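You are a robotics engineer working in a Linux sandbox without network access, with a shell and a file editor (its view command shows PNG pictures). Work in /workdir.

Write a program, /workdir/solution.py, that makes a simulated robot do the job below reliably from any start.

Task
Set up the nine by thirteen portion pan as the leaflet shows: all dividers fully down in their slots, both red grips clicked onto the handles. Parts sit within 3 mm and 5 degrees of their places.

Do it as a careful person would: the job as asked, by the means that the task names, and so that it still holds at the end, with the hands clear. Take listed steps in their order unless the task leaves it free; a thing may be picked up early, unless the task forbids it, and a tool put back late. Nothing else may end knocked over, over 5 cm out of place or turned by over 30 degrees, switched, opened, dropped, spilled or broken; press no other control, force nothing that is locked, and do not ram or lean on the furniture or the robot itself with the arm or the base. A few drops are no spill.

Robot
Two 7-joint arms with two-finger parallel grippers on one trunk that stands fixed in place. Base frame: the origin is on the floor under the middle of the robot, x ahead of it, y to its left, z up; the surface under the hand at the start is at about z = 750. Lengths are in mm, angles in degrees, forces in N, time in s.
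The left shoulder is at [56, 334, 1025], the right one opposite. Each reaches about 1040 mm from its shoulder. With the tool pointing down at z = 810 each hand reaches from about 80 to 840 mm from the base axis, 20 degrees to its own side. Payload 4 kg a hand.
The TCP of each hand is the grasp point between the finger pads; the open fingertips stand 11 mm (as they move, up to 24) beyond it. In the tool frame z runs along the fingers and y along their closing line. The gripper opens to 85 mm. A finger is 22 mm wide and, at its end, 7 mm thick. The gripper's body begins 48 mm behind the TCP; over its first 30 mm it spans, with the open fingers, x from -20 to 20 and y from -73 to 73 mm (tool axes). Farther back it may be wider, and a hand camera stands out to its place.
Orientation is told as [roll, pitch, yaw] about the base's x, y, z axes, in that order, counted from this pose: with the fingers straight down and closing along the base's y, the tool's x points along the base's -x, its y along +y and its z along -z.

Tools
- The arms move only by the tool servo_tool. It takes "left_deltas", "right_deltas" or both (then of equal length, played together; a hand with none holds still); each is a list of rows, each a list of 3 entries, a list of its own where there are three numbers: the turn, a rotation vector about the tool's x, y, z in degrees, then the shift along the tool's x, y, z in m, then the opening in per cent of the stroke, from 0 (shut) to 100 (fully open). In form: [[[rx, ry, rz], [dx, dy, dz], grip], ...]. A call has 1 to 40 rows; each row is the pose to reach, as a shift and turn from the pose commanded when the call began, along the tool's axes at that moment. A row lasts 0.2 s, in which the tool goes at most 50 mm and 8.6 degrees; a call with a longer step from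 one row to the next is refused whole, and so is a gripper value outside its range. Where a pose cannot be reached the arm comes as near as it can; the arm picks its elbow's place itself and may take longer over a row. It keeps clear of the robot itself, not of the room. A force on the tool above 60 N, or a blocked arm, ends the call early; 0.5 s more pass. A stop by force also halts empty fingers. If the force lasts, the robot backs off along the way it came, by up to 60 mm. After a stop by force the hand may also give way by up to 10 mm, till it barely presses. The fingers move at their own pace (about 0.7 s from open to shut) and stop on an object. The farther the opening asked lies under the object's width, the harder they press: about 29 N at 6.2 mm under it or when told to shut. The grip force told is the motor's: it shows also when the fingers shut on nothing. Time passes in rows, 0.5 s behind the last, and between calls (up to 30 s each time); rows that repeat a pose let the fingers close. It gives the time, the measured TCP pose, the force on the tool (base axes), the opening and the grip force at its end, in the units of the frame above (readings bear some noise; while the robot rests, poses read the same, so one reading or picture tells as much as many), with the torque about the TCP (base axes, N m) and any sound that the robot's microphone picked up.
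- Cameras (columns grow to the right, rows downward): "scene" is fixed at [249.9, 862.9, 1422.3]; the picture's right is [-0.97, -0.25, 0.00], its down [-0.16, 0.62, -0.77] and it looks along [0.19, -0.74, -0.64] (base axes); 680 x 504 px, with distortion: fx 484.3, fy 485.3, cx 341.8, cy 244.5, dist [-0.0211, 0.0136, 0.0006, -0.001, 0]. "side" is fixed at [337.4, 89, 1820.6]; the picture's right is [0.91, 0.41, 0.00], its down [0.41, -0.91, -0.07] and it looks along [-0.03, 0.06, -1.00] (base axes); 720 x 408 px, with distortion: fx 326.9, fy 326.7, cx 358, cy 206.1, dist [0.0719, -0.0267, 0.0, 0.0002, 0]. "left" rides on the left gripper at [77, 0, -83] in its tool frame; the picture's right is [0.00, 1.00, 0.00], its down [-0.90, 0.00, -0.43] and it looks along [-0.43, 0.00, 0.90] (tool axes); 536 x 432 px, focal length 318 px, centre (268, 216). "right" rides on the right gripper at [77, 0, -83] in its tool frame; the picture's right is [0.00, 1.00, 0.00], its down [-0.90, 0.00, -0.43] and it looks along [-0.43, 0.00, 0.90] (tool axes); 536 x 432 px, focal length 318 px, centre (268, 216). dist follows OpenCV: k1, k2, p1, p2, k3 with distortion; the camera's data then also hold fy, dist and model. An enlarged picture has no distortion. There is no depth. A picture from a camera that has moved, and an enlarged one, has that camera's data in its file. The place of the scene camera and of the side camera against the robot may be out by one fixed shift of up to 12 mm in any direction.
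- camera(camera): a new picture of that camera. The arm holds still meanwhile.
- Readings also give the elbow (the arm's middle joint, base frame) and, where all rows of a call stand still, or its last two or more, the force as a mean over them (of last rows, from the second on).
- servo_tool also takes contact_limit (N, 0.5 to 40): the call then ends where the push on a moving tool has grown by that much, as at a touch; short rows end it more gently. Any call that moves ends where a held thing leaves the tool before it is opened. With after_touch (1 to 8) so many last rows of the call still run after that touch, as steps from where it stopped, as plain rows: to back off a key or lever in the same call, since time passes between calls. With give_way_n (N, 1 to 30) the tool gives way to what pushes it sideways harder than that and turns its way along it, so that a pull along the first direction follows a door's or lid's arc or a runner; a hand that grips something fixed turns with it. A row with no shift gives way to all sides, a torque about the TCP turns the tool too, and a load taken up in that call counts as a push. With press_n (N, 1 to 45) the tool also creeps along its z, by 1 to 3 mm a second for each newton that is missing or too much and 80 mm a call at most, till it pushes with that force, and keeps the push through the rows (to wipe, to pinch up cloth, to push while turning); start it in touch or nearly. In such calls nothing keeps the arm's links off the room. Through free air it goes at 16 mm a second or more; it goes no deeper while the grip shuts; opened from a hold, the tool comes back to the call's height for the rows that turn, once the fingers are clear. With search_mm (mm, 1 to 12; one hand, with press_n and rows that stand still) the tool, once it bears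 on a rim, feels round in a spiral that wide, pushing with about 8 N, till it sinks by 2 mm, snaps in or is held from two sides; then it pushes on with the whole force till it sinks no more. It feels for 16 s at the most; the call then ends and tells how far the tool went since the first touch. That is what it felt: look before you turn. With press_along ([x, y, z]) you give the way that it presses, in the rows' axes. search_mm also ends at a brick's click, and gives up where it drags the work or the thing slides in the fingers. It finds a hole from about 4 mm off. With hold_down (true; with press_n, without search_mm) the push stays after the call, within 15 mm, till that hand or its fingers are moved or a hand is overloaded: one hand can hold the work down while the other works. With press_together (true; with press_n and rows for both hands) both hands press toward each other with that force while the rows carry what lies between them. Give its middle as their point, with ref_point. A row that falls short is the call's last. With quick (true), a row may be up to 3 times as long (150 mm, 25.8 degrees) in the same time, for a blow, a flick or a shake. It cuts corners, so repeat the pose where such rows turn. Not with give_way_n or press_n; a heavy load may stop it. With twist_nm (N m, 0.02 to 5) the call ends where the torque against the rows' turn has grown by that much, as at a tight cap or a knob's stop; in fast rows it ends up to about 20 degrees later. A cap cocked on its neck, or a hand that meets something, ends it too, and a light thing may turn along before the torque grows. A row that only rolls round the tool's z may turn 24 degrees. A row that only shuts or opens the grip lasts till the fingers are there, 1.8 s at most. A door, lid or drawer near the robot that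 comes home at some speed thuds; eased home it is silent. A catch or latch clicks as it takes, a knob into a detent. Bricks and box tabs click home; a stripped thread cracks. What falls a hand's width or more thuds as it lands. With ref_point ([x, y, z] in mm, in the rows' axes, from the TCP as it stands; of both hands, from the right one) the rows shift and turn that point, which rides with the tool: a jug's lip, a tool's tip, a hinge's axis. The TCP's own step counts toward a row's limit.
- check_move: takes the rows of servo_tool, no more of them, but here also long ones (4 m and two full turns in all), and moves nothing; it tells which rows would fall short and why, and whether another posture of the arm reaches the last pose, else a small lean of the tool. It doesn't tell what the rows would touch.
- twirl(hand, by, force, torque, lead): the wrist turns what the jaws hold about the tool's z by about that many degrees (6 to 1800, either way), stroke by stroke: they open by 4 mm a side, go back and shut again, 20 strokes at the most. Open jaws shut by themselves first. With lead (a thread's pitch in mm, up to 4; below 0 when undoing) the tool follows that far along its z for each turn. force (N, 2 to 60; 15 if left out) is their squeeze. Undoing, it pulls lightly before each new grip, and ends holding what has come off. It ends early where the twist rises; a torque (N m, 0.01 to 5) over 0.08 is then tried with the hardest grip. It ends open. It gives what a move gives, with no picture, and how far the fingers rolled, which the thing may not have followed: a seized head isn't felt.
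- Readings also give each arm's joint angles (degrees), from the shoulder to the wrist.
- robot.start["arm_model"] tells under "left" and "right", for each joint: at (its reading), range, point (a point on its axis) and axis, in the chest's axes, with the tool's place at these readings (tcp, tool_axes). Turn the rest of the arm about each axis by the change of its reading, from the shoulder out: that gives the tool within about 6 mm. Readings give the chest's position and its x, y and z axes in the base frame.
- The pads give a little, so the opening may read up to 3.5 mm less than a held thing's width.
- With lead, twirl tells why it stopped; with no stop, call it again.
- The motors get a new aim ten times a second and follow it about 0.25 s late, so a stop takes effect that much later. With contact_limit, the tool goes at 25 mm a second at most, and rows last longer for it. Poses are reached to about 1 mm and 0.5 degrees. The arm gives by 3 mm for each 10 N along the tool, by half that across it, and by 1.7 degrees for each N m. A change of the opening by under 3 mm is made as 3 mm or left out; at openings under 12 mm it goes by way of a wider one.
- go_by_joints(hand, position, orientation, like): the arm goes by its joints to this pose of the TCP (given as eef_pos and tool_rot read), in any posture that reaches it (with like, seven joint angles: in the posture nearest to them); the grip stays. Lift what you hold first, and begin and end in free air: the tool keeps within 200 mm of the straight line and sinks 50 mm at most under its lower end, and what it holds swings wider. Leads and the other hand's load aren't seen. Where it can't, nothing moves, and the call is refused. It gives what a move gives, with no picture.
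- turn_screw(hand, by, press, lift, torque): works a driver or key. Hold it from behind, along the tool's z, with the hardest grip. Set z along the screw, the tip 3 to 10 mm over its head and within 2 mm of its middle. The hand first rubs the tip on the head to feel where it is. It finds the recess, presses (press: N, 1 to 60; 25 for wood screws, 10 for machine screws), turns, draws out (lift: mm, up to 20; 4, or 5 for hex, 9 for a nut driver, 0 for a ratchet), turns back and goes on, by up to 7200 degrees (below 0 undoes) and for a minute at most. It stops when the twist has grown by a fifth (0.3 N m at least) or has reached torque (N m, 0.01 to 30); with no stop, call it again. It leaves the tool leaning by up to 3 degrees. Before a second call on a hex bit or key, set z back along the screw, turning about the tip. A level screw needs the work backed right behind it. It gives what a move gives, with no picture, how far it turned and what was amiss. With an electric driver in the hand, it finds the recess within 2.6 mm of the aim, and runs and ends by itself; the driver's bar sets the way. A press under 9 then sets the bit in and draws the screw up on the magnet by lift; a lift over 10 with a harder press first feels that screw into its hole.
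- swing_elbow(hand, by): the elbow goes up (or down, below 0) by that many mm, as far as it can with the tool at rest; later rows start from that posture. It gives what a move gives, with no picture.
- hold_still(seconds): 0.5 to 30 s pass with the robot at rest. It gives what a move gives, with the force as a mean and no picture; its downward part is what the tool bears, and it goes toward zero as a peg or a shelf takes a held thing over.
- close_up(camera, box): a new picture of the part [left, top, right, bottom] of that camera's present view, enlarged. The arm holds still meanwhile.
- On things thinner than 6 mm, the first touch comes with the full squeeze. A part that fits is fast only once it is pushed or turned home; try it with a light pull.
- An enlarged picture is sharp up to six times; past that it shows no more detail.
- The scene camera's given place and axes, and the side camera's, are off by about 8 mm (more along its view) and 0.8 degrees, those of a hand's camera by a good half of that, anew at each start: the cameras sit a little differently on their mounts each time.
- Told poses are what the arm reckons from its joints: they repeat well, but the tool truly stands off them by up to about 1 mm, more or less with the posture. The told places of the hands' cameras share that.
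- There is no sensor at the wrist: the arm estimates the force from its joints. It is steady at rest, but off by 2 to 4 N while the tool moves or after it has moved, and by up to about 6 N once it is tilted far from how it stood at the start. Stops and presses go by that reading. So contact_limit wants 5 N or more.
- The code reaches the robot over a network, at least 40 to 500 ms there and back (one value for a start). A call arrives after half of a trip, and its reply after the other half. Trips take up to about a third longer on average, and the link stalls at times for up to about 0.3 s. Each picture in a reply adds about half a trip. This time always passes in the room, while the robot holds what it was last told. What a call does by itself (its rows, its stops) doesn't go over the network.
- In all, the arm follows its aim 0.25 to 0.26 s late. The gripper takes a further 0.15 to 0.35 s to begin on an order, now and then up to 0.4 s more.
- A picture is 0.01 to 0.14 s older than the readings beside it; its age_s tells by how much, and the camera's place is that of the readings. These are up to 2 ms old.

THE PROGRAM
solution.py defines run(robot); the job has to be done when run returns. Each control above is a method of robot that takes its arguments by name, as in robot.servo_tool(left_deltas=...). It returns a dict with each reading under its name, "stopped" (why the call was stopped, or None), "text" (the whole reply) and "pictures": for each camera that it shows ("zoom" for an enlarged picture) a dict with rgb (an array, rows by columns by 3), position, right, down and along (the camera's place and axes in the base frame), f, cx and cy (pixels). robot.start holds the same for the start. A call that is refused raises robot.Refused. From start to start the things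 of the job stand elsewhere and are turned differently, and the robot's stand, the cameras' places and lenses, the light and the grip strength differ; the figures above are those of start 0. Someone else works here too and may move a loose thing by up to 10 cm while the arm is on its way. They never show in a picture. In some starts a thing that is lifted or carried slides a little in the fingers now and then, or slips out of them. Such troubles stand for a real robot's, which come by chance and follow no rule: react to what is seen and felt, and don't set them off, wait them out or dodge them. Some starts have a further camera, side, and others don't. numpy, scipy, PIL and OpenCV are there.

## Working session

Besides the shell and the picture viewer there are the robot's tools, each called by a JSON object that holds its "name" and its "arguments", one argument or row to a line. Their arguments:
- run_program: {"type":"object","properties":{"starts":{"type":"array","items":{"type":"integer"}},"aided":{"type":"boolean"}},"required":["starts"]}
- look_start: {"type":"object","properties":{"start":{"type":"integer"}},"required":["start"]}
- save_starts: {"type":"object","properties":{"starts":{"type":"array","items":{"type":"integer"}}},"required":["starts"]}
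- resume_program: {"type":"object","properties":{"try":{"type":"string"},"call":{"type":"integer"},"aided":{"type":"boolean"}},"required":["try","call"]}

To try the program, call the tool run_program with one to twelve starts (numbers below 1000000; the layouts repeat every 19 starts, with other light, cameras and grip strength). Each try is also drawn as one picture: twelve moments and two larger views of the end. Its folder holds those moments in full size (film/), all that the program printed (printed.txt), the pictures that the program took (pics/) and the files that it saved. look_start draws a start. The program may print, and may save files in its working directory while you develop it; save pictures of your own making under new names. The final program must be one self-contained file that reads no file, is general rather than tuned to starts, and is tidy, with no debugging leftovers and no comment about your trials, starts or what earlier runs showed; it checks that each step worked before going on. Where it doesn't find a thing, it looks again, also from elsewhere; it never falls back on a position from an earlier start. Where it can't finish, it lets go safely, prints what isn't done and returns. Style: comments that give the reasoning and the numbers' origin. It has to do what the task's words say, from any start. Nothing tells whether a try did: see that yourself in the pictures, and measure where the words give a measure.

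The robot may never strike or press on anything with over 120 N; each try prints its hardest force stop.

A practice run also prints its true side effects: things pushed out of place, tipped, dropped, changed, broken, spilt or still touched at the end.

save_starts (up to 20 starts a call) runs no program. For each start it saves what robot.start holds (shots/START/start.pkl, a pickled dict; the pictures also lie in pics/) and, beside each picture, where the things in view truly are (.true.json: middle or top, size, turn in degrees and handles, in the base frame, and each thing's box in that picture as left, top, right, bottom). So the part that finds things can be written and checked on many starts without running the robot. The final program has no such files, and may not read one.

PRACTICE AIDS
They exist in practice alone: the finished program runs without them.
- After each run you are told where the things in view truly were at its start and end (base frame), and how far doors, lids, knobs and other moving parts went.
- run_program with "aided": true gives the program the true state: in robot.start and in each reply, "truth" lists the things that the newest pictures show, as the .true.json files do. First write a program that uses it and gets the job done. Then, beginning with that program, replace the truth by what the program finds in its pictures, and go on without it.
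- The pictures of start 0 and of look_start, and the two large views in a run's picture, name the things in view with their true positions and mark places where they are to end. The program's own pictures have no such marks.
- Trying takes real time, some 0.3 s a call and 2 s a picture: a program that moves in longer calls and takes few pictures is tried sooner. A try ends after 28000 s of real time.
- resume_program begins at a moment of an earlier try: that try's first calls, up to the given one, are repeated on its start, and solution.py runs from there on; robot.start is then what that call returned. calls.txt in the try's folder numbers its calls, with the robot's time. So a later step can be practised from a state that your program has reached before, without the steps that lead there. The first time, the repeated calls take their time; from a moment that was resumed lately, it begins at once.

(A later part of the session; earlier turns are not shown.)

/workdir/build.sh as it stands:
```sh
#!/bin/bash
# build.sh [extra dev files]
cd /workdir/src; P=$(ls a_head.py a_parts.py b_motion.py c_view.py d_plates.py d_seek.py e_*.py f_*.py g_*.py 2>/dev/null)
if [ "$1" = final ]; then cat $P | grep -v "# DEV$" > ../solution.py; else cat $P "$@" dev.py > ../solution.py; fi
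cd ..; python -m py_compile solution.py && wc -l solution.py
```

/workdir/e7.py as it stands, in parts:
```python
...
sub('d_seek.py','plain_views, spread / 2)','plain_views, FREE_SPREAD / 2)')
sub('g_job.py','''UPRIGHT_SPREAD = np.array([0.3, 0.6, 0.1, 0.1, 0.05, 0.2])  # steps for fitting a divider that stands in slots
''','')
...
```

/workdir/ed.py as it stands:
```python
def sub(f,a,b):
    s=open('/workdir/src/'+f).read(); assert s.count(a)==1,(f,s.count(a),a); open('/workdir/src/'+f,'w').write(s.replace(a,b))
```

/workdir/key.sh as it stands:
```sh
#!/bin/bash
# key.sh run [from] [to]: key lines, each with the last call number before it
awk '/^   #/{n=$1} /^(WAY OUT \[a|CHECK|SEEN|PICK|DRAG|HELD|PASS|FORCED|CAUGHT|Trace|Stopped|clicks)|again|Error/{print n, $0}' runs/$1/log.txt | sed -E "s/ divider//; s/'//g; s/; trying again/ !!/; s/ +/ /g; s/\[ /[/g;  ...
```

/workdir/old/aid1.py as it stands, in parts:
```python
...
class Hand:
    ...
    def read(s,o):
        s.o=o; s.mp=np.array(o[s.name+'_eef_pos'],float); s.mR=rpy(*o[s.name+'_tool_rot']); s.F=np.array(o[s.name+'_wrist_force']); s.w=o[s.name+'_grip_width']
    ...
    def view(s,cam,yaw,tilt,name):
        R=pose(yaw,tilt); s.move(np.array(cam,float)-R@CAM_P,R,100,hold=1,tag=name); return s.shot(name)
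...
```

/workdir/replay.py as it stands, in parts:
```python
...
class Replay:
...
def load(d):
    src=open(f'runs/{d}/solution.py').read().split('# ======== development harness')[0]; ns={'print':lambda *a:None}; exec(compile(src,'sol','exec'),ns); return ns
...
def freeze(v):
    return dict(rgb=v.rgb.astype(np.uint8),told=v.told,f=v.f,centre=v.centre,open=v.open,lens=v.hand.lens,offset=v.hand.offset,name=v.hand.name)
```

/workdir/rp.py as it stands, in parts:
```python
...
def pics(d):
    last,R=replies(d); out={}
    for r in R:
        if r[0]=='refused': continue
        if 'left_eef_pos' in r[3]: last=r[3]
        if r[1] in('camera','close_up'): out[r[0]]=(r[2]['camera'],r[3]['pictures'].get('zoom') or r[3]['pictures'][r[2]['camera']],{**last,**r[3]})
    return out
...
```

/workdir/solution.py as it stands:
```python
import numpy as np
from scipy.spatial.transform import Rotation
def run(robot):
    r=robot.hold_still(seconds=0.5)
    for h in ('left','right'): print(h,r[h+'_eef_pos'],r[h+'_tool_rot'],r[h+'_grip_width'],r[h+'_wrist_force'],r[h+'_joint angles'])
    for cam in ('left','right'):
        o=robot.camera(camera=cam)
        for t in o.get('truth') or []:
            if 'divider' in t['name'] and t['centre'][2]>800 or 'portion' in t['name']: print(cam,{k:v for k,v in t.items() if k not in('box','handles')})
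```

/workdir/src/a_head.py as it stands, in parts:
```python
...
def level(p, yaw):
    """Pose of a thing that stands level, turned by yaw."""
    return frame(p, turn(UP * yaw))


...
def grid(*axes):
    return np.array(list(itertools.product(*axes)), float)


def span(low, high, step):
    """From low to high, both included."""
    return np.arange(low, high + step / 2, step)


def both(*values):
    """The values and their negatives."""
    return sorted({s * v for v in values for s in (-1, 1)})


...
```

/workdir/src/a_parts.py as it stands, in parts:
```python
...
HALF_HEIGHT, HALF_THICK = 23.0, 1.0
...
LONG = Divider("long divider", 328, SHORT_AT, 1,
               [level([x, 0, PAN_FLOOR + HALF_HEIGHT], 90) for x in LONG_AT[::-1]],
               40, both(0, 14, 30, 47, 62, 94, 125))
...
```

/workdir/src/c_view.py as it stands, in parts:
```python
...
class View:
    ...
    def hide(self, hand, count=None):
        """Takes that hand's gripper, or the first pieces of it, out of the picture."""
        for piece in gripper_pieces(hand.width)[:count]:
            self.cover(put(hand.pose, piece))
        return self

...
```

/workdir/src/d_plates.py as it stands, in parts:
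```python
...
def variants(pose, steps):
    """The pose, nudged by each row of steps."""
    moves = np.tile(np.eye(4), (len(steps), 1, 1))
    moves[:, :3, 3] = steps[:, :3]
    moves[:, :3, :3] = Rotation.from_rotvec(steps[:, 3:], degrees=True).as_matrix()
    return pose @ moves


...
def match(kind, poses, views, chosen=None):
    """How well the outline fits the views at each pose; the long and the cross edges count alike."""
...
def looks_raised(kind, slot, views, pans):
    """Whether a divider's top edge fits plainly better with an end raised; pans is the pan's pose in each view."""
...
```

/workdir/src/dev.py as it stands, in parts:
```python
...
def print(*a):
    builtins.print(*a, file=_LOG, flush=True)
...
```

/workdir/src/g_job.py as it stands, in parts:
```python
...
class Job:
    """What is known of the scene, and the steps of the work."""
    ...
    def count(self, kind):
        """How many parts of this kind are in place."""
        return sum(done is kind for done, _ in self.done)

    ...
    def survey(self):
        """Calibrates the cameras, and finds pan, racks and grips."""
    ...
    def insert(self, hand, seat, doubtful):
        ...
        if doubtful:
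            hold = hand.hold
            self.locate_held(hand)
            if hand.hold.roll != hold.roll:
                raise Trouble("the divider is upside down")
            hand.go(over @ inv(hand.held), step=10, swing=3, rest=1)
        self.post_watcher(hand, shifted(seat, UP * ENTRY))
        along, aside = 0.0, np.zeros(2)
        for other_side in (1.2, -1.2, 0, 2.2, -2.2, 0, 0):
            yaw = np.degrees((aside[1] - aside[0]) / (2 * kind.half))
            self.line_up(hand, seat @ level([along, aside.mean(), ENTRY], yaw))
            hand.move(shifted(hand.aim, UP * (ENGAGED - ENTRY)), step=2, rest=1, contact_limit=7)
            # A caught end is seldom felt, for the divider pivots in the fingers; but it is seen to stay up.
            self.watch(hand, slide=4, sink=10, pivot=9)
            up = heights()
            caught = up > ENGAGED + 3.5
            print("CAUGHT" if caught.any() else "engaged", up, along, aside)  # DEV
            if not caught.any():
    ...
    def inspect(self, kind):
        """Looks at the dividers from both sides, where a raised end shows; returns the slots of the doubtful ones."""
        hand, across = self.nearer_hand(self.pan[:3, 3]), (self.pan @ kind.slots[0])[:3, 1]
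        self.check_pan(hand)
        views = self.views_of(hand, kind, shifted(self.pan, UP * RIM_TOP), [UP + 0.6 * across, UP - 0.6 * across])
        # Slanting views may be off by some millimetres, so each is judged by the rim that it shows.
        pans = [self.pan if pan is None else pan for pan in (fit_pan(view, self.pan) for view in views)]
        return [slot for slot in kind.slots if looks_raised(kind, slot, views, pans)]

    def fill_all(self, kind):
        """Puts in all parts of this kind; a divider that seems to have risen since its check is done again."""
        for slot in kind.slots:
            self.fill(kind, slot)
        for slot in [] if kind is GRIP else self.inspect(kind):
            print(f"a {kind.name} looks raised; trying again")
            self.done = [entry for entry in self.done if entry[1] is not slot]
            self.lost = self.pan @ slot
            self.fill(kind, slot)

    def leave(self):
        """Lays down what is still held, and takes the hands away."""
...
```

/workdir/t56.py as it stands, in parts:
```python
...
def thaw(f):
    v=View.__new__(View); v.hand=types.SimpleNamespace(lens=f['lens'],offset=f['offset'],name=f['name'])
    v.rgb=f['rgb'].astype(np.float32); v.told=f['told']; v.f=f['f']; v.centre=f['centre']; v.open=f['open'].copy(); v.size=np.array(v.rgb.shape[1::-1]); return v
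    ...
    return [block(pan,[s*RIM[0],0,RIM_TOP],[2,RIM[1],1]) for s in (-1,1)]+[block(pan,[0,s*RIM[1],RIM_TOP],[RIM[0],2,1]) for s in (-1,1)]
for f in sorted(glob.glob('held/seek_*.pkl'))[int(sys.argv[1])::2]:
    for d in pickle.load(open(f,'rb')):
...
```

{"name": "resume_program", "arguments": {
  "try": "045_start5004",
  "call": 98,
  "aided": true
}}

```text
start 5004: the program ran to its end; ended at 193 s after 3 calls; force stops 0; side effects: pan long2 is still touched; picture: runs/047_start5004/film.png
truly, at the start (base frame, mm): portion pan middle [498.0, 48.0, 789.0], turned -89.0 degrees; long divider middle [443.0, 380.0, 793.0], turned 1.0 degrees; long divider middle [444.0, 340.0, 793.0], turned 1.0 degrees; long divider middle [444.0, 300.0, 793.0], turned 1.0 degrees; short divider middle [393.0, -204.0, 793.0], turned 1.0 degrees; short divider middle [393.0, -234.0, 793.0], turned 1.0 degrees; short divider middle [393.0, -264.0, 793.0], turned 1.0 degrees; short divider middle [394.0, -294.0, 793.0], turned 1.0 degrees; short divider middle [394.0, -324.0, 793.0], turned 1.0 degrees; short divider middle [395.0, -354.0, 793.0], turned 1.0 degrees; silicone grip middle [275.0, 124.0, 771.0], turned 1.0 degrees; silicone grip middle [294.0, -141.0, 771.0], turned -128.0 degrees; short divider holder middle [394.0, -279.0, 773.0], turned -89.0 degrees; beech pastry board middle [448.0, 25.0, 756.0], turned -89.0 degrees; long divider holder middle [444.0, 340.0, 773.0], turned -89.0 degrees; pan leaflet middle [787.0, 37.0, 883.0], turned -92.0 degrees
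truly, at the end (base frame, mm): portion pan middle [498.0, 48.0, 789.0], turned -89.0 degrees; long divider middle [443.0, 383.0, 793.0], turned 1.0 degrees; long divider middle [500.0, 48.0, 825.0], turned -89.0 degrees; long divider middle [556.0, 49.0, 789.0], turned -89.0 degrees; short divider middle [393.0, -204.0, 793.0], turned 1.0 degrees; short divider middle [393.0, -234.0, 793.0], turned 1.0 degrees; short divider middle [394.0, -264.0, 793.0], turned 1.0 degrees; short divider middle [394.0, -294.0, 793.0], turned 1.0 degrees; short divider middle [394.0, -324.0, 793.0], turned 1.0 degrees; short divider middle [395.0, -354.0, 793.0], turned 1.0 degrees; silicone grip middle [275.0, 124.0, 771.0], turned 1.0 degrees; silicone grip middle [294.0, -141.0, 771.0], turned -128.0 degrees; beech pastry board middle [448.0, 25.0, 756.0], turned -89.0 degrees; pan leaflet middle [787.0, 37.0, 883.0], turned -92.0 degrees; long divider holder middle [444.0, 342.0, 773.0], turned -89.0 degrees; short divider holder middle [394.0, -279.0, 773.0], turned -89.0 degrees
left [499.4, 47.0, 850.8] [0.1, 0.2, 90.7] 2.2 [-0.6, 1.7, 2.0] [37.4, 39.9, 8.1, 86.9, -6.7, 53.6, 62.1]
right [343.9, 13.8, 1088.9] [37.7, 20.8, -74.2] 85.3 [2.4, -1.1, -1.1] [-33.8, -24.1, -64.1, 118.2, -44.5, 35.4, 90.5]
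left {'name': 'portion pan', 'centre': [498.0, 48.0, 789.0], 'size': [406.0, 235.0, 54.0], 'yaw': -89.0, 'tilt': 0, 'foot_top_z': [762.0, 816.0]}
left {'name': 'long divider', 'centre': [500.0, 48.0, 825.0], 'size': [328.0, 2.0, 46.0], 'yaw': -89.0, 'tilt': 3, 'foot_top_z': [792.0, 857.0]}
right {'name': 'portion pan', 'centre': [498.0, 48.0, 789.0], 'size': [406.0, 235.0, 54.0], 'yaw': -89.0, 'tilt': 0, 'foot_top_z': [762.0, 816.0]}
right {'name': 'long divider', 'centre': [500.0, 48.0, 825.0], 'size': [328.0, 2.0, 46.0], 'yaw': -89.0, 'tilt': 3, 'foot_top_z': [792.0, 857.0]}
```

{"name": "resume_program", "arguments": {
  "try": "045_start5008",
  "call": 169,
  "aided": true
}}

```text
start 5008: the program ran to its end; ended at 426 s after 3 calls; force stops 0; side effects: pan short1 is still touched; picture: runs/048_start5008/film.png
truly, at the start (base frame, mm): portion pan middle [501.0, 137.0, 789.0], turned -90.0 degrees; long divider middle [450.0, 470.0, 793.0], turned 0.0 degrees; long divider middle [450.0, 430.0, 793.0], turned 0.0 degrees; long divider middle [450.0, 390.0, 793.0], turned 0.0 degrees; short divider middle [393.0, -113.0, 793.0], turned 0.0 degrees; short divider middle [393.0, -143.0, 793.0], turned 0.0 degrees; short divider middle [394.0, -173.0, 793.0], turned 0.0 degrees; short divider middle [394.0, -203.0, 793.0], turned 0.0 degrees; short divider middle [394.0, -233.0, 793.0], turned 0.0 degrees; short divider middle [394.0, -263.0, 793.0], turned 0.0 degrees; silicone grip middle [318.0, 270.0, 771.0], turned 163.0 degrees; silicone grip middle [338.0, 6.0, 771.0], turned 167.0 degrees; short divider holder middle [394.0, -188.0, 773.0], turned -90.0 degrees; beech pastry board middle [451.0, 115.0, 756.0], turned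 -90.0 degrees; long divider holder middle [450.0, 430.0, 773.0], turned -90.0 degrees; pan leaflet middle [772.0, 157.0, 883.0], turned -94.0 degrees
truly, at the end (base frame, mm): portion pan middle [501.0, 137.0, 789.0], turned -90.0 degrees; long divider middle [443.0, 137.0, 789.0], turned -90.0 degrees; long divider middle [501.0, 137.0, 789.0], turned -90.0 degrees; long divider middle [558.0, 137.0, 789.0], turned -90.0 degrees; short divider middle [501.0, 258.0, 842.0], turned 0.0 degrees; short divider middle [393.0, -143.0, 793.0], turned 0.0 degrees; short divider middle [394.0, -173.0, 793.0], turned 0.0 degrees; short divider middle [394.0, -203.0, 793.0], turned 0.0 degrees; short divider middle [394.0, -233.0, 793.0], turned 0.0 degrees; short divider middle [394.0, -263.0, 793.0], turned 0.0 degrees; silicone grip middle [318.0, 270.0, 771.0], turned 163.0 degrees; silicone grip middle [338.0, 6.0, 771.0], turned 167.0 degrees; beech pastry board middle [451.0, 115.0, 756.0], turned -90.0 degrees; long divider holder middle [450.0, 430.0, 773.0], turned -90.0 degrees; pan leaflet middle [772.0, 157.0, 883.0], turned -94.0 degrees; short divider holder middle [394.0, -188.0, 773.0], turned -90.0 degrees
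left [521.5, 256.3, 865.1] [-0.1, -0.1, 179.7] 2.0 [-2.1, 1.1, 0.1] [44.7, 44.0, 59.5, 98.9, -42.3, 62.6, 29.0]
right [466.0, 100.5, 1089.1] [-37.6, 20.7, 165.0] 85.2 [2.7, -0.4, -1.5] [29.2, 13.9, -19.2, 98.5, 4.0, 26.2, -57.0]
left {'name': 'portion pan', 'centre': [501.0, 137.0, 789.0], 'size': [406.0, 235.0, 54.0], 'yaw': -90.0, 'tilt': 0, 'foot_top_z': [762.0, 816.0]}
left {'name': 'short divider', 'centre': [501.0, 258.0, 842.0], 'size': [227.0, 2.0, 46.0], 'yaw': 0.0, 'tilt': 0, 'foot_top_z': [819.0, 866.0]}
right {'name': 'portion pan', 'centre': [501.0, 137.0, 789.0], 'size': [406.0, 235.0, 54.0], 'yaw': -90.0, 'tilt': 0, 'foot_top_z': [762.0, 816.0]}
right {'name': 'short divider', 'centre': [501.0, 258.0, 842.0], 'size': [227.0, 2.0, 46.0], 'yaw': 0.0, 'tilt': 0, 'foot_top_z': [819.0, 866.0]}
```

```bash
cd /workdir && cp old/final_043.py solution.py; grep -h -c "^engaged" runs/0[2-4]*/log.txt | paste -sd+ | bc; for f in $(grep -l "^CAUGHT" runs/0[2-4]*/log.txt); do echo -n "${f:5:-8}: "; grep -E "^(CAUGHT|engaged)" $f | awk '/^CAUGHT/{c=1; printf "%s; ", substr($0,8); next} c{printf "-> ok %s || ", $(NF-2) $(NF-1) $NF; c=0}' | sed -E 's/ +/ /g' | cut -c1-230; echo; done | grep -v '^$' | tail -32; grep -n "^def looks_raised" -A32 src/*.py | cut -d- -f3- 
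```

```text
020_start203: True -2.5441614468941944; 
020_start204: True -5.829890352629731; 
020_start206: False -2.6569797957988324; 
020_start209: True 1.209469763378155; True -3.364124554097647; 
022_start232: [44.2 26.7] 0.0 [0. 0.]; -> ok [1.20.] || 
022_start241: [37.4 38.7] 0.0 [0. 0.]; -> ok 0.0[0.1.2] || 
024_start135: [36.3 38.8] 0.0 [0. 0.]; [41.5 45.6] -0.7 [0. 1.2]; [22.3 41.9] -1.4 [0. 1.2]; -> ok -2.0999999999999996[0.0.] || 
027_start145: [31.3 45.1] 0.0 [0. 0.]; [48.7 12. ] -0.7 [0. 1.2]; -> ok 0.0[0.1.2] || 
027_start146: [45.1 26.8] 0.0 [0. 0.]; [45.2 25.7] 0.7 [1.2 0. ]; -> ok [-1.20.] || 
028_start146: [33.4 47.5] 0.0 [0. 0.]; -> ok -0.7[0.0.] || 
032_start167: [46.4 47.4] 0.0 [0. 0.]; -> ok 0.0[0.0.] || 
032_start171: [32.2 38.6] 0.0 [0. 0.]; -> ok -0.7[0.1.2] || 
033_start178: [44.8 26.4] 0.0 [0. 0.]; [44.6 25. ] 0.7 [1.2 0. ]; -> ok [-1.20.] || 
038_start184: [28.7 47.5] 0.0 [0. 0.]; -> ok -0.7[0.0.] || 
041_start189: [48.4 21.5] 0.0 [0. 0.]; -> ok 0.7[0.0.] || 
041_start190: [46.3 31.2] 0.0 [0. 0.]; -> ok 0.7[0.0.] || 
041_start191: [45. 24.1] 0.0 [0. 0.]; [24.9 50.2] 0.7 [1.2 0. ]; -> ok [1.20.] || 
041_start193: [34.2 45.2] 0.0 [0. 0.]; -> ok -0.7[0.1.2] || 
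046_start5004: [25.7 46.5] 0.0 [0. 0.]; -> ok -0.7[0.0.] || 
src/d_plates.py:135:def looks_raised(kind, slot, views, pans):
    """Whether a divider's top edge fits plainly better with an end raised; pans is the pan's pose in each view."""
    ends = grid(span(0, 54, 1.5), span(0, 54, 1.5))
    steps = np.zeros((len(ends), 6))
    steps[:, 2], steps[:, 4] = ends.mean(1), np.degrees((ends[:, 0] - ends[:, 1]) / (2 * kind.half))
    top = kind.points[:, 2] == HALF_HEIGHT
    scores = np.mean([match(kind, variants(pan @ slot, steps), [view], top) for view, pan in zip(views, pans)], 0)
    print("   lift", ends[scores.argmax()], round(scores[0], 2), round(scores.max(), 2))  # DEV
    # Its play in the slot can look like up to 7 mm.
    return ends[scores.argmax()].max() > 7 and scores.max() > scores[0] + 0.1


def standing(view, kind, pan):
    """Poses of the dividers of this kind that stand upright outside the pan, nearest to it first.

    From above, their top edges mirror the ceiling: thin lines that are much bluer than the wood.
    """
    size = 620
    origin = view.on_level(view.centre, RACK_TOP)[:2] - size / 2
    cool = cv2.GaussianBlur(view.rgb[..., 2] - 0.5 * view.rgb[..., 0], (0, 0), 0.6)  # about 0 on wood
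    ridge = cv2.morphologyEx(cool, cv2.MORPH_TOPHAT, np.ones((7, 7), np.uint8))
    lines, valid = view.from_above(np.clip(ridge / 16 - 0.3, 0, 1), origin, (size, size), 1.0, RACK_TOP)
    lines *= valid
    outline = put(pan, np.array([[1, 1, 0], [1, -1, 0], [-1, -1, 0], [-1, 1, 0]]) * [RIM[0] + 8, RIM[1] + 8, 0])
    cv2.fillConvexPoly(lines, np.rint(outline[:, 1::-1] - origin[::-1]).astype(np.int32), 0)
    end, found = int(kind.half) - 2, []
    for yaw in span(-40, 40, 0.8):
        turned = cv2.warpAffine(lines, cv2.getRotationMatrix2D((size / 2, size / 2), -yaw, 1), (size, size))
        # The line has to be there all along, and to stop at both ends.
        whole, piece = cv2.blur(turned, (3, 2 * end + 1)), cv2.blur(turned, (3, 21))
        ends = [np.roll(piece, s * (end - 10), 0) - np.roll(piece, s * (end + 11), 0) for s in (-1, 1)]
        score = np.minimum(np.minimum(*ends), whole) * 0.5 + (sum(ends) + 2 * whole) / 8
        best = score.max(0)bash: bc: command not found
```

```bash
cd /workdir && cat > t58.py <<'EOF'
from replay import *
import sys,re,traceback,builtins,io
for d in sys.argv[1:]:
    ns=load(d); rob=Replay(d); ns['SPY']=rob
    ns.update(pickle=pickle,traceback=traceback,builtins=builtins,open=lambda *a:io.BytesIO(),truth_near=lambda *a:'')
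    job=ns['Job'](rob)
    try: job.survey()
    except Out as e: print(d,e)
    if job.pan is None: continue
    P=pics(d); out=[]; calls=[]; pan=job.pan; prev=''; T={r[0]:r[3].get('truth') for r in rob.R if r[0]!='refused'}
    for l in open(f'runs/{d}/log.txt'):
        m=re.match(r'\s+#(\d+) (\w+)',l)
        if m and m[2]=='camera': calls.append(int(m[1]))
        if l.startswith('pan moved'):
            v=[float(x) for x in re.findall(r'-?\d+\.?\d*',l)]; pan=pan@ns['level']([v[0],v[1],0],v[2])
        if l.startswith('   lift') and not prev.startswith('   lift'):
            views=[]; pans=[]
            for n in calls[-2:]:
                cam,pic,rep=P[n]; job.link.reply=rep; hand=getattr(job,cam)
                v=ns['View'](pic,hand).hide(hand.other); views.append(freeze(v)); p=ns['fit_pan'](v,pan); pans.append(pan if p is None else p)
            out.append(dict(n=calls[-1],views=views,pans=pans,truth=T[calls[-1]]))
        prev=l
    pickle.dump(out,open(f'held/insp_{d}.pkl','wb'))
EOF
A=$(ls runs | grep -E "^04[16]"); B=$(ls runs | grep -E "^038"); (python t58.py $B > /tmp/a.txt 2>&1 &) ; timeout 570 python t58.py $A; sleep 15; cat /tmp/a.txt; ls held/insp* | wc -l; sed -n '/^def variants/,/^def refine/p' src/d_plates.py; sed -n '/^def match/,/^def /p' src/d_plates.py | head -30
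```

```text
22
def variants(pose, steps):
    """The pose, nudged by each row of steps."""
    moves = np.tile(np.eye(4), (len(steps), 1, 1))
    moves[:, :3, 3] = steps[:, :3]
    moves[:, :3, :3] = Rotation.from_rotvec(steps[:, 3:], degrees=True).as_matrix()
    return pose @ moves


def edge_strength(view, pixels, along):
    """0 to 1: how plainly an edge runs through each pixel in that direction; grain gives about 0.1."""
    slopes = sample(view.slopes, pixels)
    across = norm(slopes[..., :3] * along[..., 1:] - slopes[..., 3:] * along[..., :1])
    other = norm(slopes[..., :3] * along[..., :1] + slopes[..., 3:] * along[..., 1:])
    clear = np.maximum(across - other, 0)
    return clear / (clear + 0.3)


def broadside(poses, view):
    """0 to 1: how much of its face each divider shows; seen edge-on, its outline is a single line."""
    facing = np.abs((unit(view.eye - poses[:, :3, 3]) * poses[:, :3, 1]).sum(1))
    return np.clip(facing / 0.3 - 0.3, 0, 1)[:, None]


def outline_support(kind, poses, view, chosen):
    """For each pose and chosen point of the outline: the edge strength there, and its weight."""
    local = (inv(view.camera()) @ poses).astype(np.float32)
    R, t = local[:, :3, :3].transpose(0, 2, 1), local[:, None, :3, 3]
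    outward = kind.outward[chosen].astype(np.float32)
    points = kind.points[chosen].astype(np.float32) @ R + t
    tangents = np.cross(outward, Y).astype(np.float32) @ R
    to_face = -HALF_THICK * R[:, 1:2] * np.sign((R[:, 1:2] * t).sum(-1, keepdims=True))
    along = unit(tangents[..., :2] * points[..., 2:] - points[..., :2] * tangents[..., 2:])
    near, far = (np.float32(view.focal()) * p[..., :2] / np.maximum(p[..., 2:], 1) + view.centre.astype(np.float32)
                 for p in (points + to_face, points - to_face))
    # Where the 2 mm rim of the sheet faces the camera, it shows a second edge.
    rim_shows = ((outward @ R) * points).sum(-1) < 0
    strength = edge_strength(view, near, along)
    strength = np.where(rim_shows, (strength + edge_strength(view, far, along)) / 2, strength)
    return strength, view.shows(near) * np.where(kind.lengthwise[chosen], 1, broadside(poses, view))


def match(kind, poses, views, chosen=None):
    """How well the outline fits the views at each pose; the long and the cross edges count alike."""
    if chosen is None:
        return (match(kind, poses, views, kind.lengthwise) + match(kind, poses, views, ~kind.lengthwise)) / 2
    scores = []
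    for first in range(0, len(poses), 2000):
        found = [outline_support(kind, poses[first:first + 2000], view, chosen) for view in views]
        total = sum((strength * seen).sum(1) for strength, seen in found)
        count = sum(seen.sum(1) for _, seen in found)
        scores.append(total / np.maximum(count, 0.4 * len(kind.points[chosen]) * len(views)))
    return np.concatenate(scores)


def refine(kind, pose, views, spread, rounds=10, count=120):
def match(kind, poses, views, chosen=None):
    """How well the outline fits the views at each pose; the long and the cross edges count alike."""
    if chosen is None:
        return (match(kind, poses, views, kind.lengthwise) + match(kind, poses, views, ~kind.lengthwise)) / 2
    scores = []
    for first in range(0, len(poses), 2000):
        found = [outline_support(kind, poses[first:first + 2000], view, chosen) for view in views]
        total = sum((strength * seen).sum(1) for strength, seen in found)
        count = sum(seen.sum(1) for _, seen in found)
        scores.append(total / np.maximum(count, 0.4 * len(kind.points[chosen]) * len(views)))
    return np.concatenate(scores)


def refine(kind, pose, views, spread, rounds=10, count=120):
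```

```bash
cd /workdir && cat > t59.py <<'EOF'
exec(open('t56.py').read().split("for f in sorted")[0])
def thaw2(f):
    v=thaw(f); root=cv2.GaussianBlur(np.sqrt(v.rgb+4),(0,0),0.8)
    v.slopes=np.dstack([cv2.Sobel(root,-1,1,0,scale=1/8),cv2.Sobel(root,-1,0,1,scale=1/8)]); return v
def aside(kind,slot,views,pans):
    ends=grid(span(-7,7,0.5),span(-7,7,0.5),(-1.5,0,1.5))
    steps=np.zeros((len(ends),6)); steps[:,1]=ends[:,:2].mean(1); steps[:,5]=np.degrees((ends[:,1]-ends[:,0])/(2*kind.half)); steps[:,2]=ends[:,2]
    top=kind.points[:,2]==HALF_HEIGHT
    sc=np.mean([match(kind,variants(pan@slot,steps),[v],top) for v,pan in zip(views,pans)],0)
    near=np.abs(ends[:,:2]).max(1)<=2.5
    return ends[sc.argmax()],sc.max()-sc[near].max()
rows={0:[],1:[],2:[]}
for f in sorted(glob.glob('held/insp_*.pkl')):
    for kind,d in zip((LONG,SHORT),pickle.load(open(f,'rb'))):
        views=[thaw2(x) for x in d['views']]
        for slot in kind.slots:
            s=np.random.choice([-1,1])
            for case,(a,b) in enumerate(((0,0),(4.7*s,0),(4.7*s,4.7*s))):
                sl=slot@level([0,(a+b)/2,0],np.degrees((b-a)/(2*kind.half)))
                e,g=aside(kind,sl,views,d['pans']); rows[case].append((kind is LONG,np.abs(e[:2]).max(),g,looks_raised(kind,sl,views,d['pans'])))
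for c,r in rows.items():
    r=np.array(r,float)
    for k in (1,0):
        q=r[r[:,0]==k]; print(c,'long' if k else 'short',len(q),'aside pct',np.percentile(q[:,1],[0,5,50,95,100]),'gain',np.round(np.percentile(q[:,2],[0,5,50,95,100]),2).tolist(),'raised flag',q[:,3].mean().round(2))
EOF
time python t59.py
```

```text
0 long 66 aside pct [0.  0.5 1.  2.  2.5] gain [0.0, 0.0, 0.0, 0.0, 0.0] raised flag 0.0
0 short 132 aside pct [0.  0.5 1.  2.2 3. ] gain [0.0, 0.0, 0.0, 0.0, 0.0] raised flag 0.0
1 long 66 aside pct [3.  3.1 5.  6.5 7. ] gain [0.0, 0.01, 0.05, 0.09, 0.14] raised flag 0.0
1 short 132 aside pct [2.  3.  4.5 6.5 7. ] gain [0.0, 0.0, 0.04, 0.09, 0.1] raised flag 0.01
2 long 66 aside pct [3.  3.5 5.2 6.9 7. ] gain [0.0, 0.02, 0.09, 0.23, 0.25] raised flag 0.38
2 short 132 aside pct [2.5 3.  5.  6.5 7. ] gain [0.0, 0.01, 0.1, 0.2, 0.26] raised flag 0.58
real	0m52.027s
user	0m51.876s
sys	0m0.198s
```

```bash
cd /workdir && python - <<'EOF'
from ed import sub
s=open('src/d_plates.py').read()
a=s.index('def looks_raised'); b=s.index('def standing')
s=s[:a]+'''def looks_amiss(kind, slot, views, pans):
    """Whether a divider's top edge shows an end raised or beside its ribs; pans is the pan's pose in each view."""
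    def fits(ends):
        """Each row tells how far the two ends are aside, and how far up."""
        steps, top = np.zeros((len(ends), 6)), kind.points[:, 2] == HALF_HEIGHT
        steps[:, 1], steps[:, 2] = ends[:, :2].mean(1), ends[:, 2:].mean(1)
        steps[:, 4], steps[:, 5] = np.degrees([ends[:, 2] - ends[:, 3], ends[:, 1] - ends[:, 0]]) / (2 * kind.half)
        return np.mean([match(kind, variants(pan @ slot, steps), [view], top) for view, pan in zip(views, pans)], 0)

    lifts = grid([0], [0], span(0, 54, 1.5), span(0, 54, 1.5))
    shifts = grid(span(-7, 7, 0.5), span(-7, 7, 0.5), both(0, 1.5), both(0, 1.5))
    scores, aside = fits(lifts), np.abs(shifts[fits(shifts).argmax(), :2]).max()
    print("   lift", lifts[scores.argmax()], round(scores[0], 2), round(scores.max(), 2), "aside", aside)  # DEV
    # Its play in the slot can look like 7 mm up or 3 mm aside; past the ribs it is 4.5 mm aside or more.
    return (lifts[scores.argmax()].max() > 7 and scores.max() > scores[0] + 0.1) or aside > 3.2


'''+s[b:]
open('src/d_plates.py','w').write(s)
sub('g_job.py','looks_raised(kind, slot, views, pans)','looks_amiss(kind, slot, views, pans)')
sub('g_job.py','"""Looks at the dividers from both sides, where a raised end shows; returns the slots of the doubtful ones."""','"""Looks at the dividers from both sides; returns the slots of those that do not seem to sit right."""')
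sub('g_job.py','"""Puts in all parts of this kind; a divider that seems to have risen since its check is done again."""','"""Puts in all parts of this kind; a divider that then does not look right is done again."""')
sub('g_job.py','looks raised; trying again','looks out of its place; trying again')
sub('g_job.py','''        for other_side in (1.2, -1.2, 0, 2.2, -2.2, 0, 0):
''','''        # The wider steps could take an end past its ribs, so they come only once the hold has been measured.
        for other_side in (1.2, -1.2, 0) + (2.2, -2.2, 0) * doubtful + (0,):
''')
EOF
grep -n "UPRIGHT_SPREAD =" src/*.py
cat > src/x_beside.py <<'EOF'


_insert = Job.insert
_once = {}
def _beside(self, hand, seat, doubtful):
    n = self.count(LONG)
    if hand.load is LONG and n not in _once and len(_once) < 3:
        _once[n] = 1
        rng = np.random.default_rng(int(abs(self.pan[0, 3] * 7 + self.pan[1, 3])))
        pick = rng.permutation(3)
        s = rng.choice([-1, 1]) * 6.0
        a, b = [(s, 0), (s, s), (0, 0)][pick[n]]
        print("FORCED beside", n, a, b)
        seat = seat @ level([0, (a + b) / 2, 0], np.degrees((b - a) / (2 * LONG.half)))
    _insert(self, hand, seat, doubtful)
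Job.insert = _beside


def run(robot):
    job = Job(robot)
    job.survey()
    job.fill_all(LONG)
    print("All nine: longs only")
    job.leave()
EOF
./build.sh x_beside.py; sed -i 's/\^(WAY OUT/^(   lift|WAY OUT/' key.sh
```

```text
src/d_plates.py:7:UPRIGHT_SPREAD = np.array([0.3, 0.6, 0.1, 0.1, 0.05, 0.2])
2408 solution.py
```

{"name": "run_program", "arguments": {
  "starts": [20,21,22],
  "aided": true
}}

```text
start 20: the program ran to its end; ended at 857 s after 395 calls; force stops 0; side effects: none; picture: runs/049_start20/film.png
truly, at the start (base frame, mm): portion pan middle [604.0, 19.0, 789.0], turned -90.0 degrees; long divider middle [554.0, 352.0, 793.0], turned 0.0 degrees; long divider middle [554.0, 312.0, 793.0], turned 0.0 degrees; long divider middle [554.0, 272.0, 793.0], turned 0.0 degrees; short divider middle [496.0, -231.0, 793.0], turned 0.0 degrees; short divider middle [496.0, -261.0, 793.0], turned 0.0 degrees; short divider middle [496.0, -291.0, 793.0], turned 0.0 degrees; short divider middle [496.0, -321.0, 793.0], turned 0.0 degrees; short divider middle [496.0, -351.0, 793.0], turned 0.0 degrees; short divider middle [496.0, -381.0, 793.0], turned 0.0 degrees; silicone grip middle [386.0, 35.0, 771.0], turned 167.0 degrees; silicone grip middle [419.0, -88.0, 771.0], turned 0.0 degrees; short divider holder middle [496.0, -306.0, 773.0], turned -90.0 degrees; long divider holder middle [554.0, 312.0, 773.0], turned -90.0 degrees; beech pastry board middle [554.0, -3.0, 756.0], turned -90.0 degrees
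truly, at the end (base frame, mm): portion pan middle [604.0, 19.0, 789.0], turned -90.0 degrees; long divider middle [547.0, 18.0, 789.0], turned -90.0 degrees; long divider middle [605.0, 18.0, 789.0], turned -90.0 degrees; long divider middle [661.0, 18.0, 789.0], turned -90.0 degrees; short divider middle [496.0, -231.0, 793.0], turned 0.0 degrees; short divider middle [496.0, -261.0, 793.0], turned 0.0 degrees; short divider middle [496.0, -291.0, 793.0], turned 0.0 degrees; short divider middle [496.0, -321.0, 793.0], turned 0.0 degrees; short divider middle [496.0, -351.0, 793.0], turned 0.0 degrees; short divider middle [496.0, -381.0, 793.0], turned 0.0 degrees; silicone grip middle [386.0, 35.0, 771.0], turned 167.0 degrees; silicone grip middle [419.0, -88.0, 771.0], turned 0.0 degrees; plastic measure middle [610.0, -684.0, 753.0], turned 178.0 degrees; short divider holder middle [496.0, -306.0, 773.0], turned -90.0 degrees; long divider holder middle [554.0, 311.0, 773.0], turned -90.0 degrees
the long divider is not home in its place; trying again
the long divider is not home in its place; trying again
a long divider slipped out of the left hand; trying again
a long divider looks out of its place; trying again
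All nine: longs only

start 21: the program ran to its end; ended at 933 s after 444 calls; force stops 0; side effects: none; picture: runs/049_start21/film.png
truly, at the start (base frame, mm): portion pan middle [492.0, 10.0, 789.0], turned -90.0 degrees; long divider middle [443.0, 343.0, 793.0], turned 0.0 degrees; long divider middle [443.0, 303.0, 793.0], turned 0.0 degrees; long divider middle [443.0, 263.0, 793.0], turned 0.0 degrees; short divider middle [384.0, -240.0, 793.0], turned 0.0 degrees; short divider middle [383.0, -270.0, 793.0], turned 0.0 degrees; short divider middle [383.0, -300.0, 793.0], turned 0.0 degrees; short divider middle [383.0, -330.0, 793.0], turned 0.0 degrees; short divider middle [383.0, -360.0, 793.0], turned 0.0 degrees; short divider middle [383.0, -390.0, 793.0], turned 0.0 degrees; silicone grip middle [288.0, 75.0, 771.0], turned 24.0 degrees; silicone grip middle [295.0, -31.0, 771.0], turned -100.0 degrees; beech pastry board middle [442.0, -12.0, 756.0], turned -90.0 degrees; pan leaflet middle [747.0, -22.0, 883.0], turned -90.0 degrees; long divider holder middle [443.0, 303.0, 773.0], turned -90.0 degrees; short divider holder middle [383.0, -315.0, 773.0], turned -90.0 degrees
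truly, at the end (base frame, mm): portion pan middle [493.0, 10.0, 789.0], turned -90.0 degrees; long divider middle [436.0, 11.0, 789.0], turned -90.0 degrees; long divider middle [493.0, 10.0, 789.0], turned -90.0 degrees; long divider middle [550.0, 9.0, 789.0], turned -90.0 degrees; short divider middle [384.0, -240.0, 793.0], turned 0.0 degrees; short divider middle [384.0, -270.0, 793.0], turned 0.0 degrees; short divider middle [384.0, -300.0, 793.0], turned 0.0 degrees; short divider middle [383.0, -330.0, 793.0], turned 0.0 degrees; short divider middle [383.0, -360.0, 793.0], turned 0.0 degrees; short divider middle [383.0, -390.0, 793.0], turned 0.0 degrees; silicone grip middle [288.0, 75.0, 771.0], turned 24.0 degrees; silicone grip middle [295.0, -31.0, 771.0], turned -100.0 degrees; plastic measure middle [510.0, -734.0, 753.0], turned 178.0 degrees; short divider holder middle [383.0, -315.0, 773.0], turned -90.0 degrees; plastic measure middle [690.0, -710.0, 752.0], turned 10.0 degrees; long divider holder middle [443.0, 305.0, 773.0], turned -91.0 degrees
the divider sticks in its slot; trying again
the divider does not enter its slot; trying again
the divider does not enter its slot; trying again
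a long divider looks out of its place; trying again
All nine: longs only

start 22: the program ran to its end; ended at 9000 s after 2972 calls; force stops 0; side effects: none; picture: runs/049_start22/film.png
truly, at the start (base frame, mm): portion pan middle [450.0, 94.0, 789.0], turned -90.0 degrees; long divider middle [400.0, 427.0, 793.0], turned 0.0 degrees; long divider middle [400.0, 387.0, 793.0], turned 0.0 degrees; long divider middle [400.0, 347.0, 793.0], turned 0.0 degrees; short divider middle [342.0, -156.0, 793.0], turned 0.0 degrees; short divider middle [342.0, -186.0, 793.0], turned 0.0 degrees; short divider middle [342.0, -216.0, 793.0], turned 0.0 degrees; short divider middle [342.0, -246.0, 793.0], turned 0.0 degrees; short divider middle [342.0, -276.0, 793.0], turned 0.0 degrees; short divider middle [342.0, -306.0, 793.0], turned 0.0 degrees; silicone grip middle [240.0, 180.0, 771.0], turned 140.0 degrees; silicone grip middle [253.0, 5.0, 771.0], turned 137.0 degrees; short divider holder middle [342.0, -231.0, 773.0], turned -90.0 degrees; pan leaflet middle [744.0, 179.0, 883.0], turned -85.0 degrees; long divider holder middle [400.0, 387.0, 773.0], turned -90.0 degrees; beech pastry board middle [400.0, 72.0, 756.0], turned -90.0 degrees
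truly, at the end (base frame, mm): portion pan middle [455.0, 90.0, 789.0], turned -90.0 degrees; long divider middle [427.0, 90.0, 767.0], turned -90.0 degrees; long divider middle [455.0, 91.0, 789.0], turned -90.0 degrees; long divider middle [518.0, 90.0, 789.0], turned -90.0 degrees; short divider middle [343.0, -157.0, 793.0], turned 0.0 degrees; short divider middle [343.0, -187.0, 793.0], turned 0.0 degrees; short divider middle [343.0, -217.0, 793.0], turned 0.0 degrees; short divider middle [343.0, -247.0, 793.0], turned 0.0 degrees; short divider middle [343.0, -277.0, 793.0], turned 0.0 degrees; short divider middle [343.0, -307.0, 793.0], turned 0.0 degrees; silicone grip middle [241.0, 179.0, 771.0], turned 140.0 degrees; silicone grip middle [254.0, 4.0, 771.0], turned 137.0 degrees; beech pastry board middle [401.0, 71.0, 756.0], turned -90.0 degrees; long divider holder middle [401.0, 386.0, 773.0], turned -90.0 degrees; pan leaflet middle [744.0, 179.0, 883.0], turned -85.0 degrees; plastic measure middle [460.0, -584.0, 753.0], turned 178.0 degrees
      ~~~~^^^^^
  File "solution.py", line 2359, in run
    job.fill_all(LONG)
    ~~~~~~~~~~~~^^^^^^
  File "solution.py", line 2298, in fill_all
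    self.fill(kind, slot)
    ~~~~~~~~~^^^^^^^^^^^^
  File "solution.py", line 2284, in fill
    raise trouble
  File "solution.py", line 2273, in fill
    self.place(kind, slot)
    ~~~~~~~~~~^^^^^^^^^^^^
  File "solution.py", line 2204, in place
    hand = self.fetch(kind, slot)
  File "solution.py", line 1844, in fetch
    raise Trouble(f"the {kind.name} can't be got into the open")
<run_path>.Trouble: the long divider can't be got into the open

the long divider is not home in its place; trying again
the long divider can't be got into the open; trying again
the long divider can't be got into the open; trying again
the long divider can't be got into the open; trying again
the long divider can't be got into the open; trying again
the long divider can't be got into the open; trying again
the long divider can't be got into the open; trying again
the long divider can't be got into the open; trying again
the long divider can't be got into the open; trying again
the long divider can't be got into the open; trying again
the long divider can't be got into the open; trying again
the long divider can't be got into the open; trying again
the long divider can't be got into the open; trying again
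the long divider can't be got into the open; trying again
the long divider can't be got into the open; trying again
```

```bash
cd /workdir; for r in 20 21; do ./key.sh 049_start$r | cut -c1-105; echo; done; ./key.sh 049_start22 1 22 | cut -c1-105
```

```text
#42 FORCED beside 0 -6.0 -6.0
#67 the long is not home in its place !!
#83 SEEN long [28.2 0. 5.] x [-0. -1. 0.] z [-1. 0. 0.] 0.73 err [0 0 0] tilt 90
#83 PICK long left [632.3 18.8 767.] {roll -90 along 0 lean 35 depth 2 skew 0}
#112 SEEN long [-0.3 0.5 54.4] x [0.9 -0.5 0.] z [-0.5 -0.9 -0.] 0.82 err [0 0 -1] tilt 90
#112 PICK long left [604.1 19.2 816.4] {roll 0 along -14 lean 0 depth 25 skew -30}
#151 FORCED beside 1 -6.0 -6.0
#164 CAUGHT [45.4 23.8] 0.0 [0. 0.]
#173 CAUGHT [44.8 45.8] 0.7 [1.2 0.]
#182 CAUGHT [45.4 48.6] 0.7 [1.2 0.]
#204 the long is not home in its place !!
#220 SEEN long [-29.1 -0.5 4.8] x [0. 1. -0.] z [-1. 0. -0.] 0.74 err [0 -1 0] tilt 90
#220 PICK long left [575. 18.4 766.8] {roll 90 along 0 lean 35 depth 2 skew 0}
#251 SEEN long [0.3 0.5 54.3] x [-0.9 0.5 -0.] z [-0.5 -0.9 0.] 0.82 err [0 0 -1] tilt 90
#251 PICK long left [604.7 19.1 816.3] {roll 0 along 14 lean 0 depth 25 skew 30}
#293 a long slipped out of the left hand !!
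#312 SEEN long [-50.7 333.4 26.5] x [1. -0. 0.] z [-0. -0. 1.] 0.66 err [0 1 -5] tilt 0
#312 PICK long left [553.8 352.1 788.5] {roll 0 along 0 lean 0 depth 25 skew 0}
#319 FORCED beside 2 -6.0 0
#348 lift [0. 0. 0. 1.5] 0.71 0.71 aside 1.5
#348 lift [0. 0. 1.5 1.5] 0.65 0.71 aside 2.0
#348 lift [0. 0. 0. 0.] 0.69 0.69 aside 5.5
#348 a long looks out of its place !!
#365 SEEN long [-59.4 0.1 27.] x [-0. 1. -0.] z [-0. 0. 1.] 1 err [1 1 0] tilt 0
#365 PICK long left [544.8 18.6 789.] {roll 0 along 0 lean 0 depth 25 skew 0}

#45 FORCED beside 0 -6.0 0
#61 the sticks in its slot !!
#76 HELD [-0.7 -1.2 5.9] [0.7 4. 0.1] 0.63 err [-1 -1 0] tilt 3
#89 CAUGHT [45.8 46.2] 0.0 [0. 0.]
#123 FORCED beside 1 -6.0 0
#136 CAUGHT [43.5 28.7] 0.0 [0. 0.]
#145 CAUGHT [44.2 27.] 0.7 [1.2 0.]
#154 CAUGHT [25.3 48.] 1.4 [-1.2 0.]
#163 CAUGHT [35.2 48.4] 0.7 [-1.2 0.]
#164 the does not enter its slot !!
#180 HELD [0.1 -0.3 2.3] [-1.1 0.4 0.1] 0.57 err [-1 0 1] tilt 1
#193 CAUGHT [49.5 46.] 0.0 [0. 0.]
#205 CAUGHT [48.4 23.3] 0.7 [0. 0.]
#214 CAUGHT [47.5 49.3] 1.4 [0. 0.]
#226 CAUGHT [42.3 46.7] 1.4 [0. 0.]
#241 CAUGHT [22.9 47.8] 0.7 [0. 0.]
#250 CAUGHT [45.5 48.1] 0.0 [0. 0.]
#265 CAUGHT [45.4 49.3] -0.7 [0. 0.]
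#266 the does not enter its slot !!
#291 SEEN long [14.8 24.3 54.4] x [-0.9 0.5 0.] z [0.5 0.9 -0.] 0.81 err [0 1 -1] tilt 90
#291 PICK long left [507.9 34.6 816.4] {roll 0 along 30 lean 0 depth 25 skew -45}
#332 FORCED beside 2 -6.0 -6.0
#345 CAUGHT [43.7 29.2] 0.0 [0. 0.]
#354 CAUGHT [43.8 32.3] 0.7 [1.2 0.]
#369 CAUGHT [24. 46.7] 1.4 [-1.2 0.]
#397 lift [0. 0. 1.5 3.] 0.74 0.8 aside 0.5
#397 lift [0. 0. 0. 0.] 0.86 0.86 aside 1.0
#397 lift [0. 0. 7.5 6.] 0.17 0.52 aside 7.0
#397 a long looks out of its place !!
#414 SEEN long [-62.4 -0.6 27.] x [-0. 1. 0.] z [-0. -0. 1.] 1 err [2 0 0] tilt 0
#414 PICK long left [429.9 10. 789.] {roll 0 along 0 lean 0 depth 25 skew 0}

#47 FORCED beside 0 6.0 6.0
#83 FORCED beside 1 0 0
#120 FORCED beside 2 6.0 6.0
#145 the long is not home in its place !!
#166 SEEN long [-28.3 -0.5 5.] x [-0. -1. -0.] z [1. -0. 0.] 0.76 err [-1 0 0] tilt 90
#166 DRAG left [-0. -28. 0.4] 0 [3.5 -2. 0.]
#192 SEEN long [-28.2 -0.1 4.7] x [0. 1. 0.] z [1. -0. 0.] 0.75 err [-1 0 0] tilt 90
#192 DRAG left [0. 28. 0.3] 0 [-3.1 2.6 0.]
#218 SEEN long [-28.3 -0.4 4.8] x [-0. -1. 0.] z [1. -0. 0.] 0.75 err [-1 0 0] tilt 90
#218 DRAG left [0. -28. 0.2] 0 [3.1 -2.6 0.]
#246 SEEN long [-27.9 0.1 5.1] x [-0. -1. -0.] z [1. -0. 0.] 0.76 err [0 0 0] tilt 90
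#246 DRAG left [-0. -28. 0.1] 0 [2.6 -3.1 0.]
#271 SEEN long [-27.8 -0.1 5.] x [-0. -1. 0.] z [1. -0. -0.] 0.77 err [0 0 0] tilt 90
#271 DRAG left [0. -28. -0.] 0 [3.1 -2.6 0.]
#297 SEEN long [-27.9 -0. 5.] x [-0. -1. -0.] z [1. -0. -0.] 0.76 err [-1 0 0] tilt 90
#297 DRAG left [-0. -28. -0.1] 0 [3.1 -2.6 0.]
#322 SEEN long [-27.9 -0.1 4.5] x [-0. -1. 0.] z [1. -0. 0.] 0.75 err [-1 0 -1] tilt 90
#322 DRAG left [0. -28. 0.] 0 [3.1 -2.6 0.]
#329 the long cant be got into the open !!
#348 SEEN long [-27.6 -0.4 4.9] x [-0. -1. -0.] z [1. -0. 0.] 0.76 err [-1 1 0] tilt 90
#348 DRAG left [-0. -28. 0.1] 0 [3.1 -2.6 0.]
#374 SEEN long [-27.9 -0.3 4.9] x [-0. -1. -0.] z [1. -0. 0.] 0.77 err [-1 0 0] tilt 90
```

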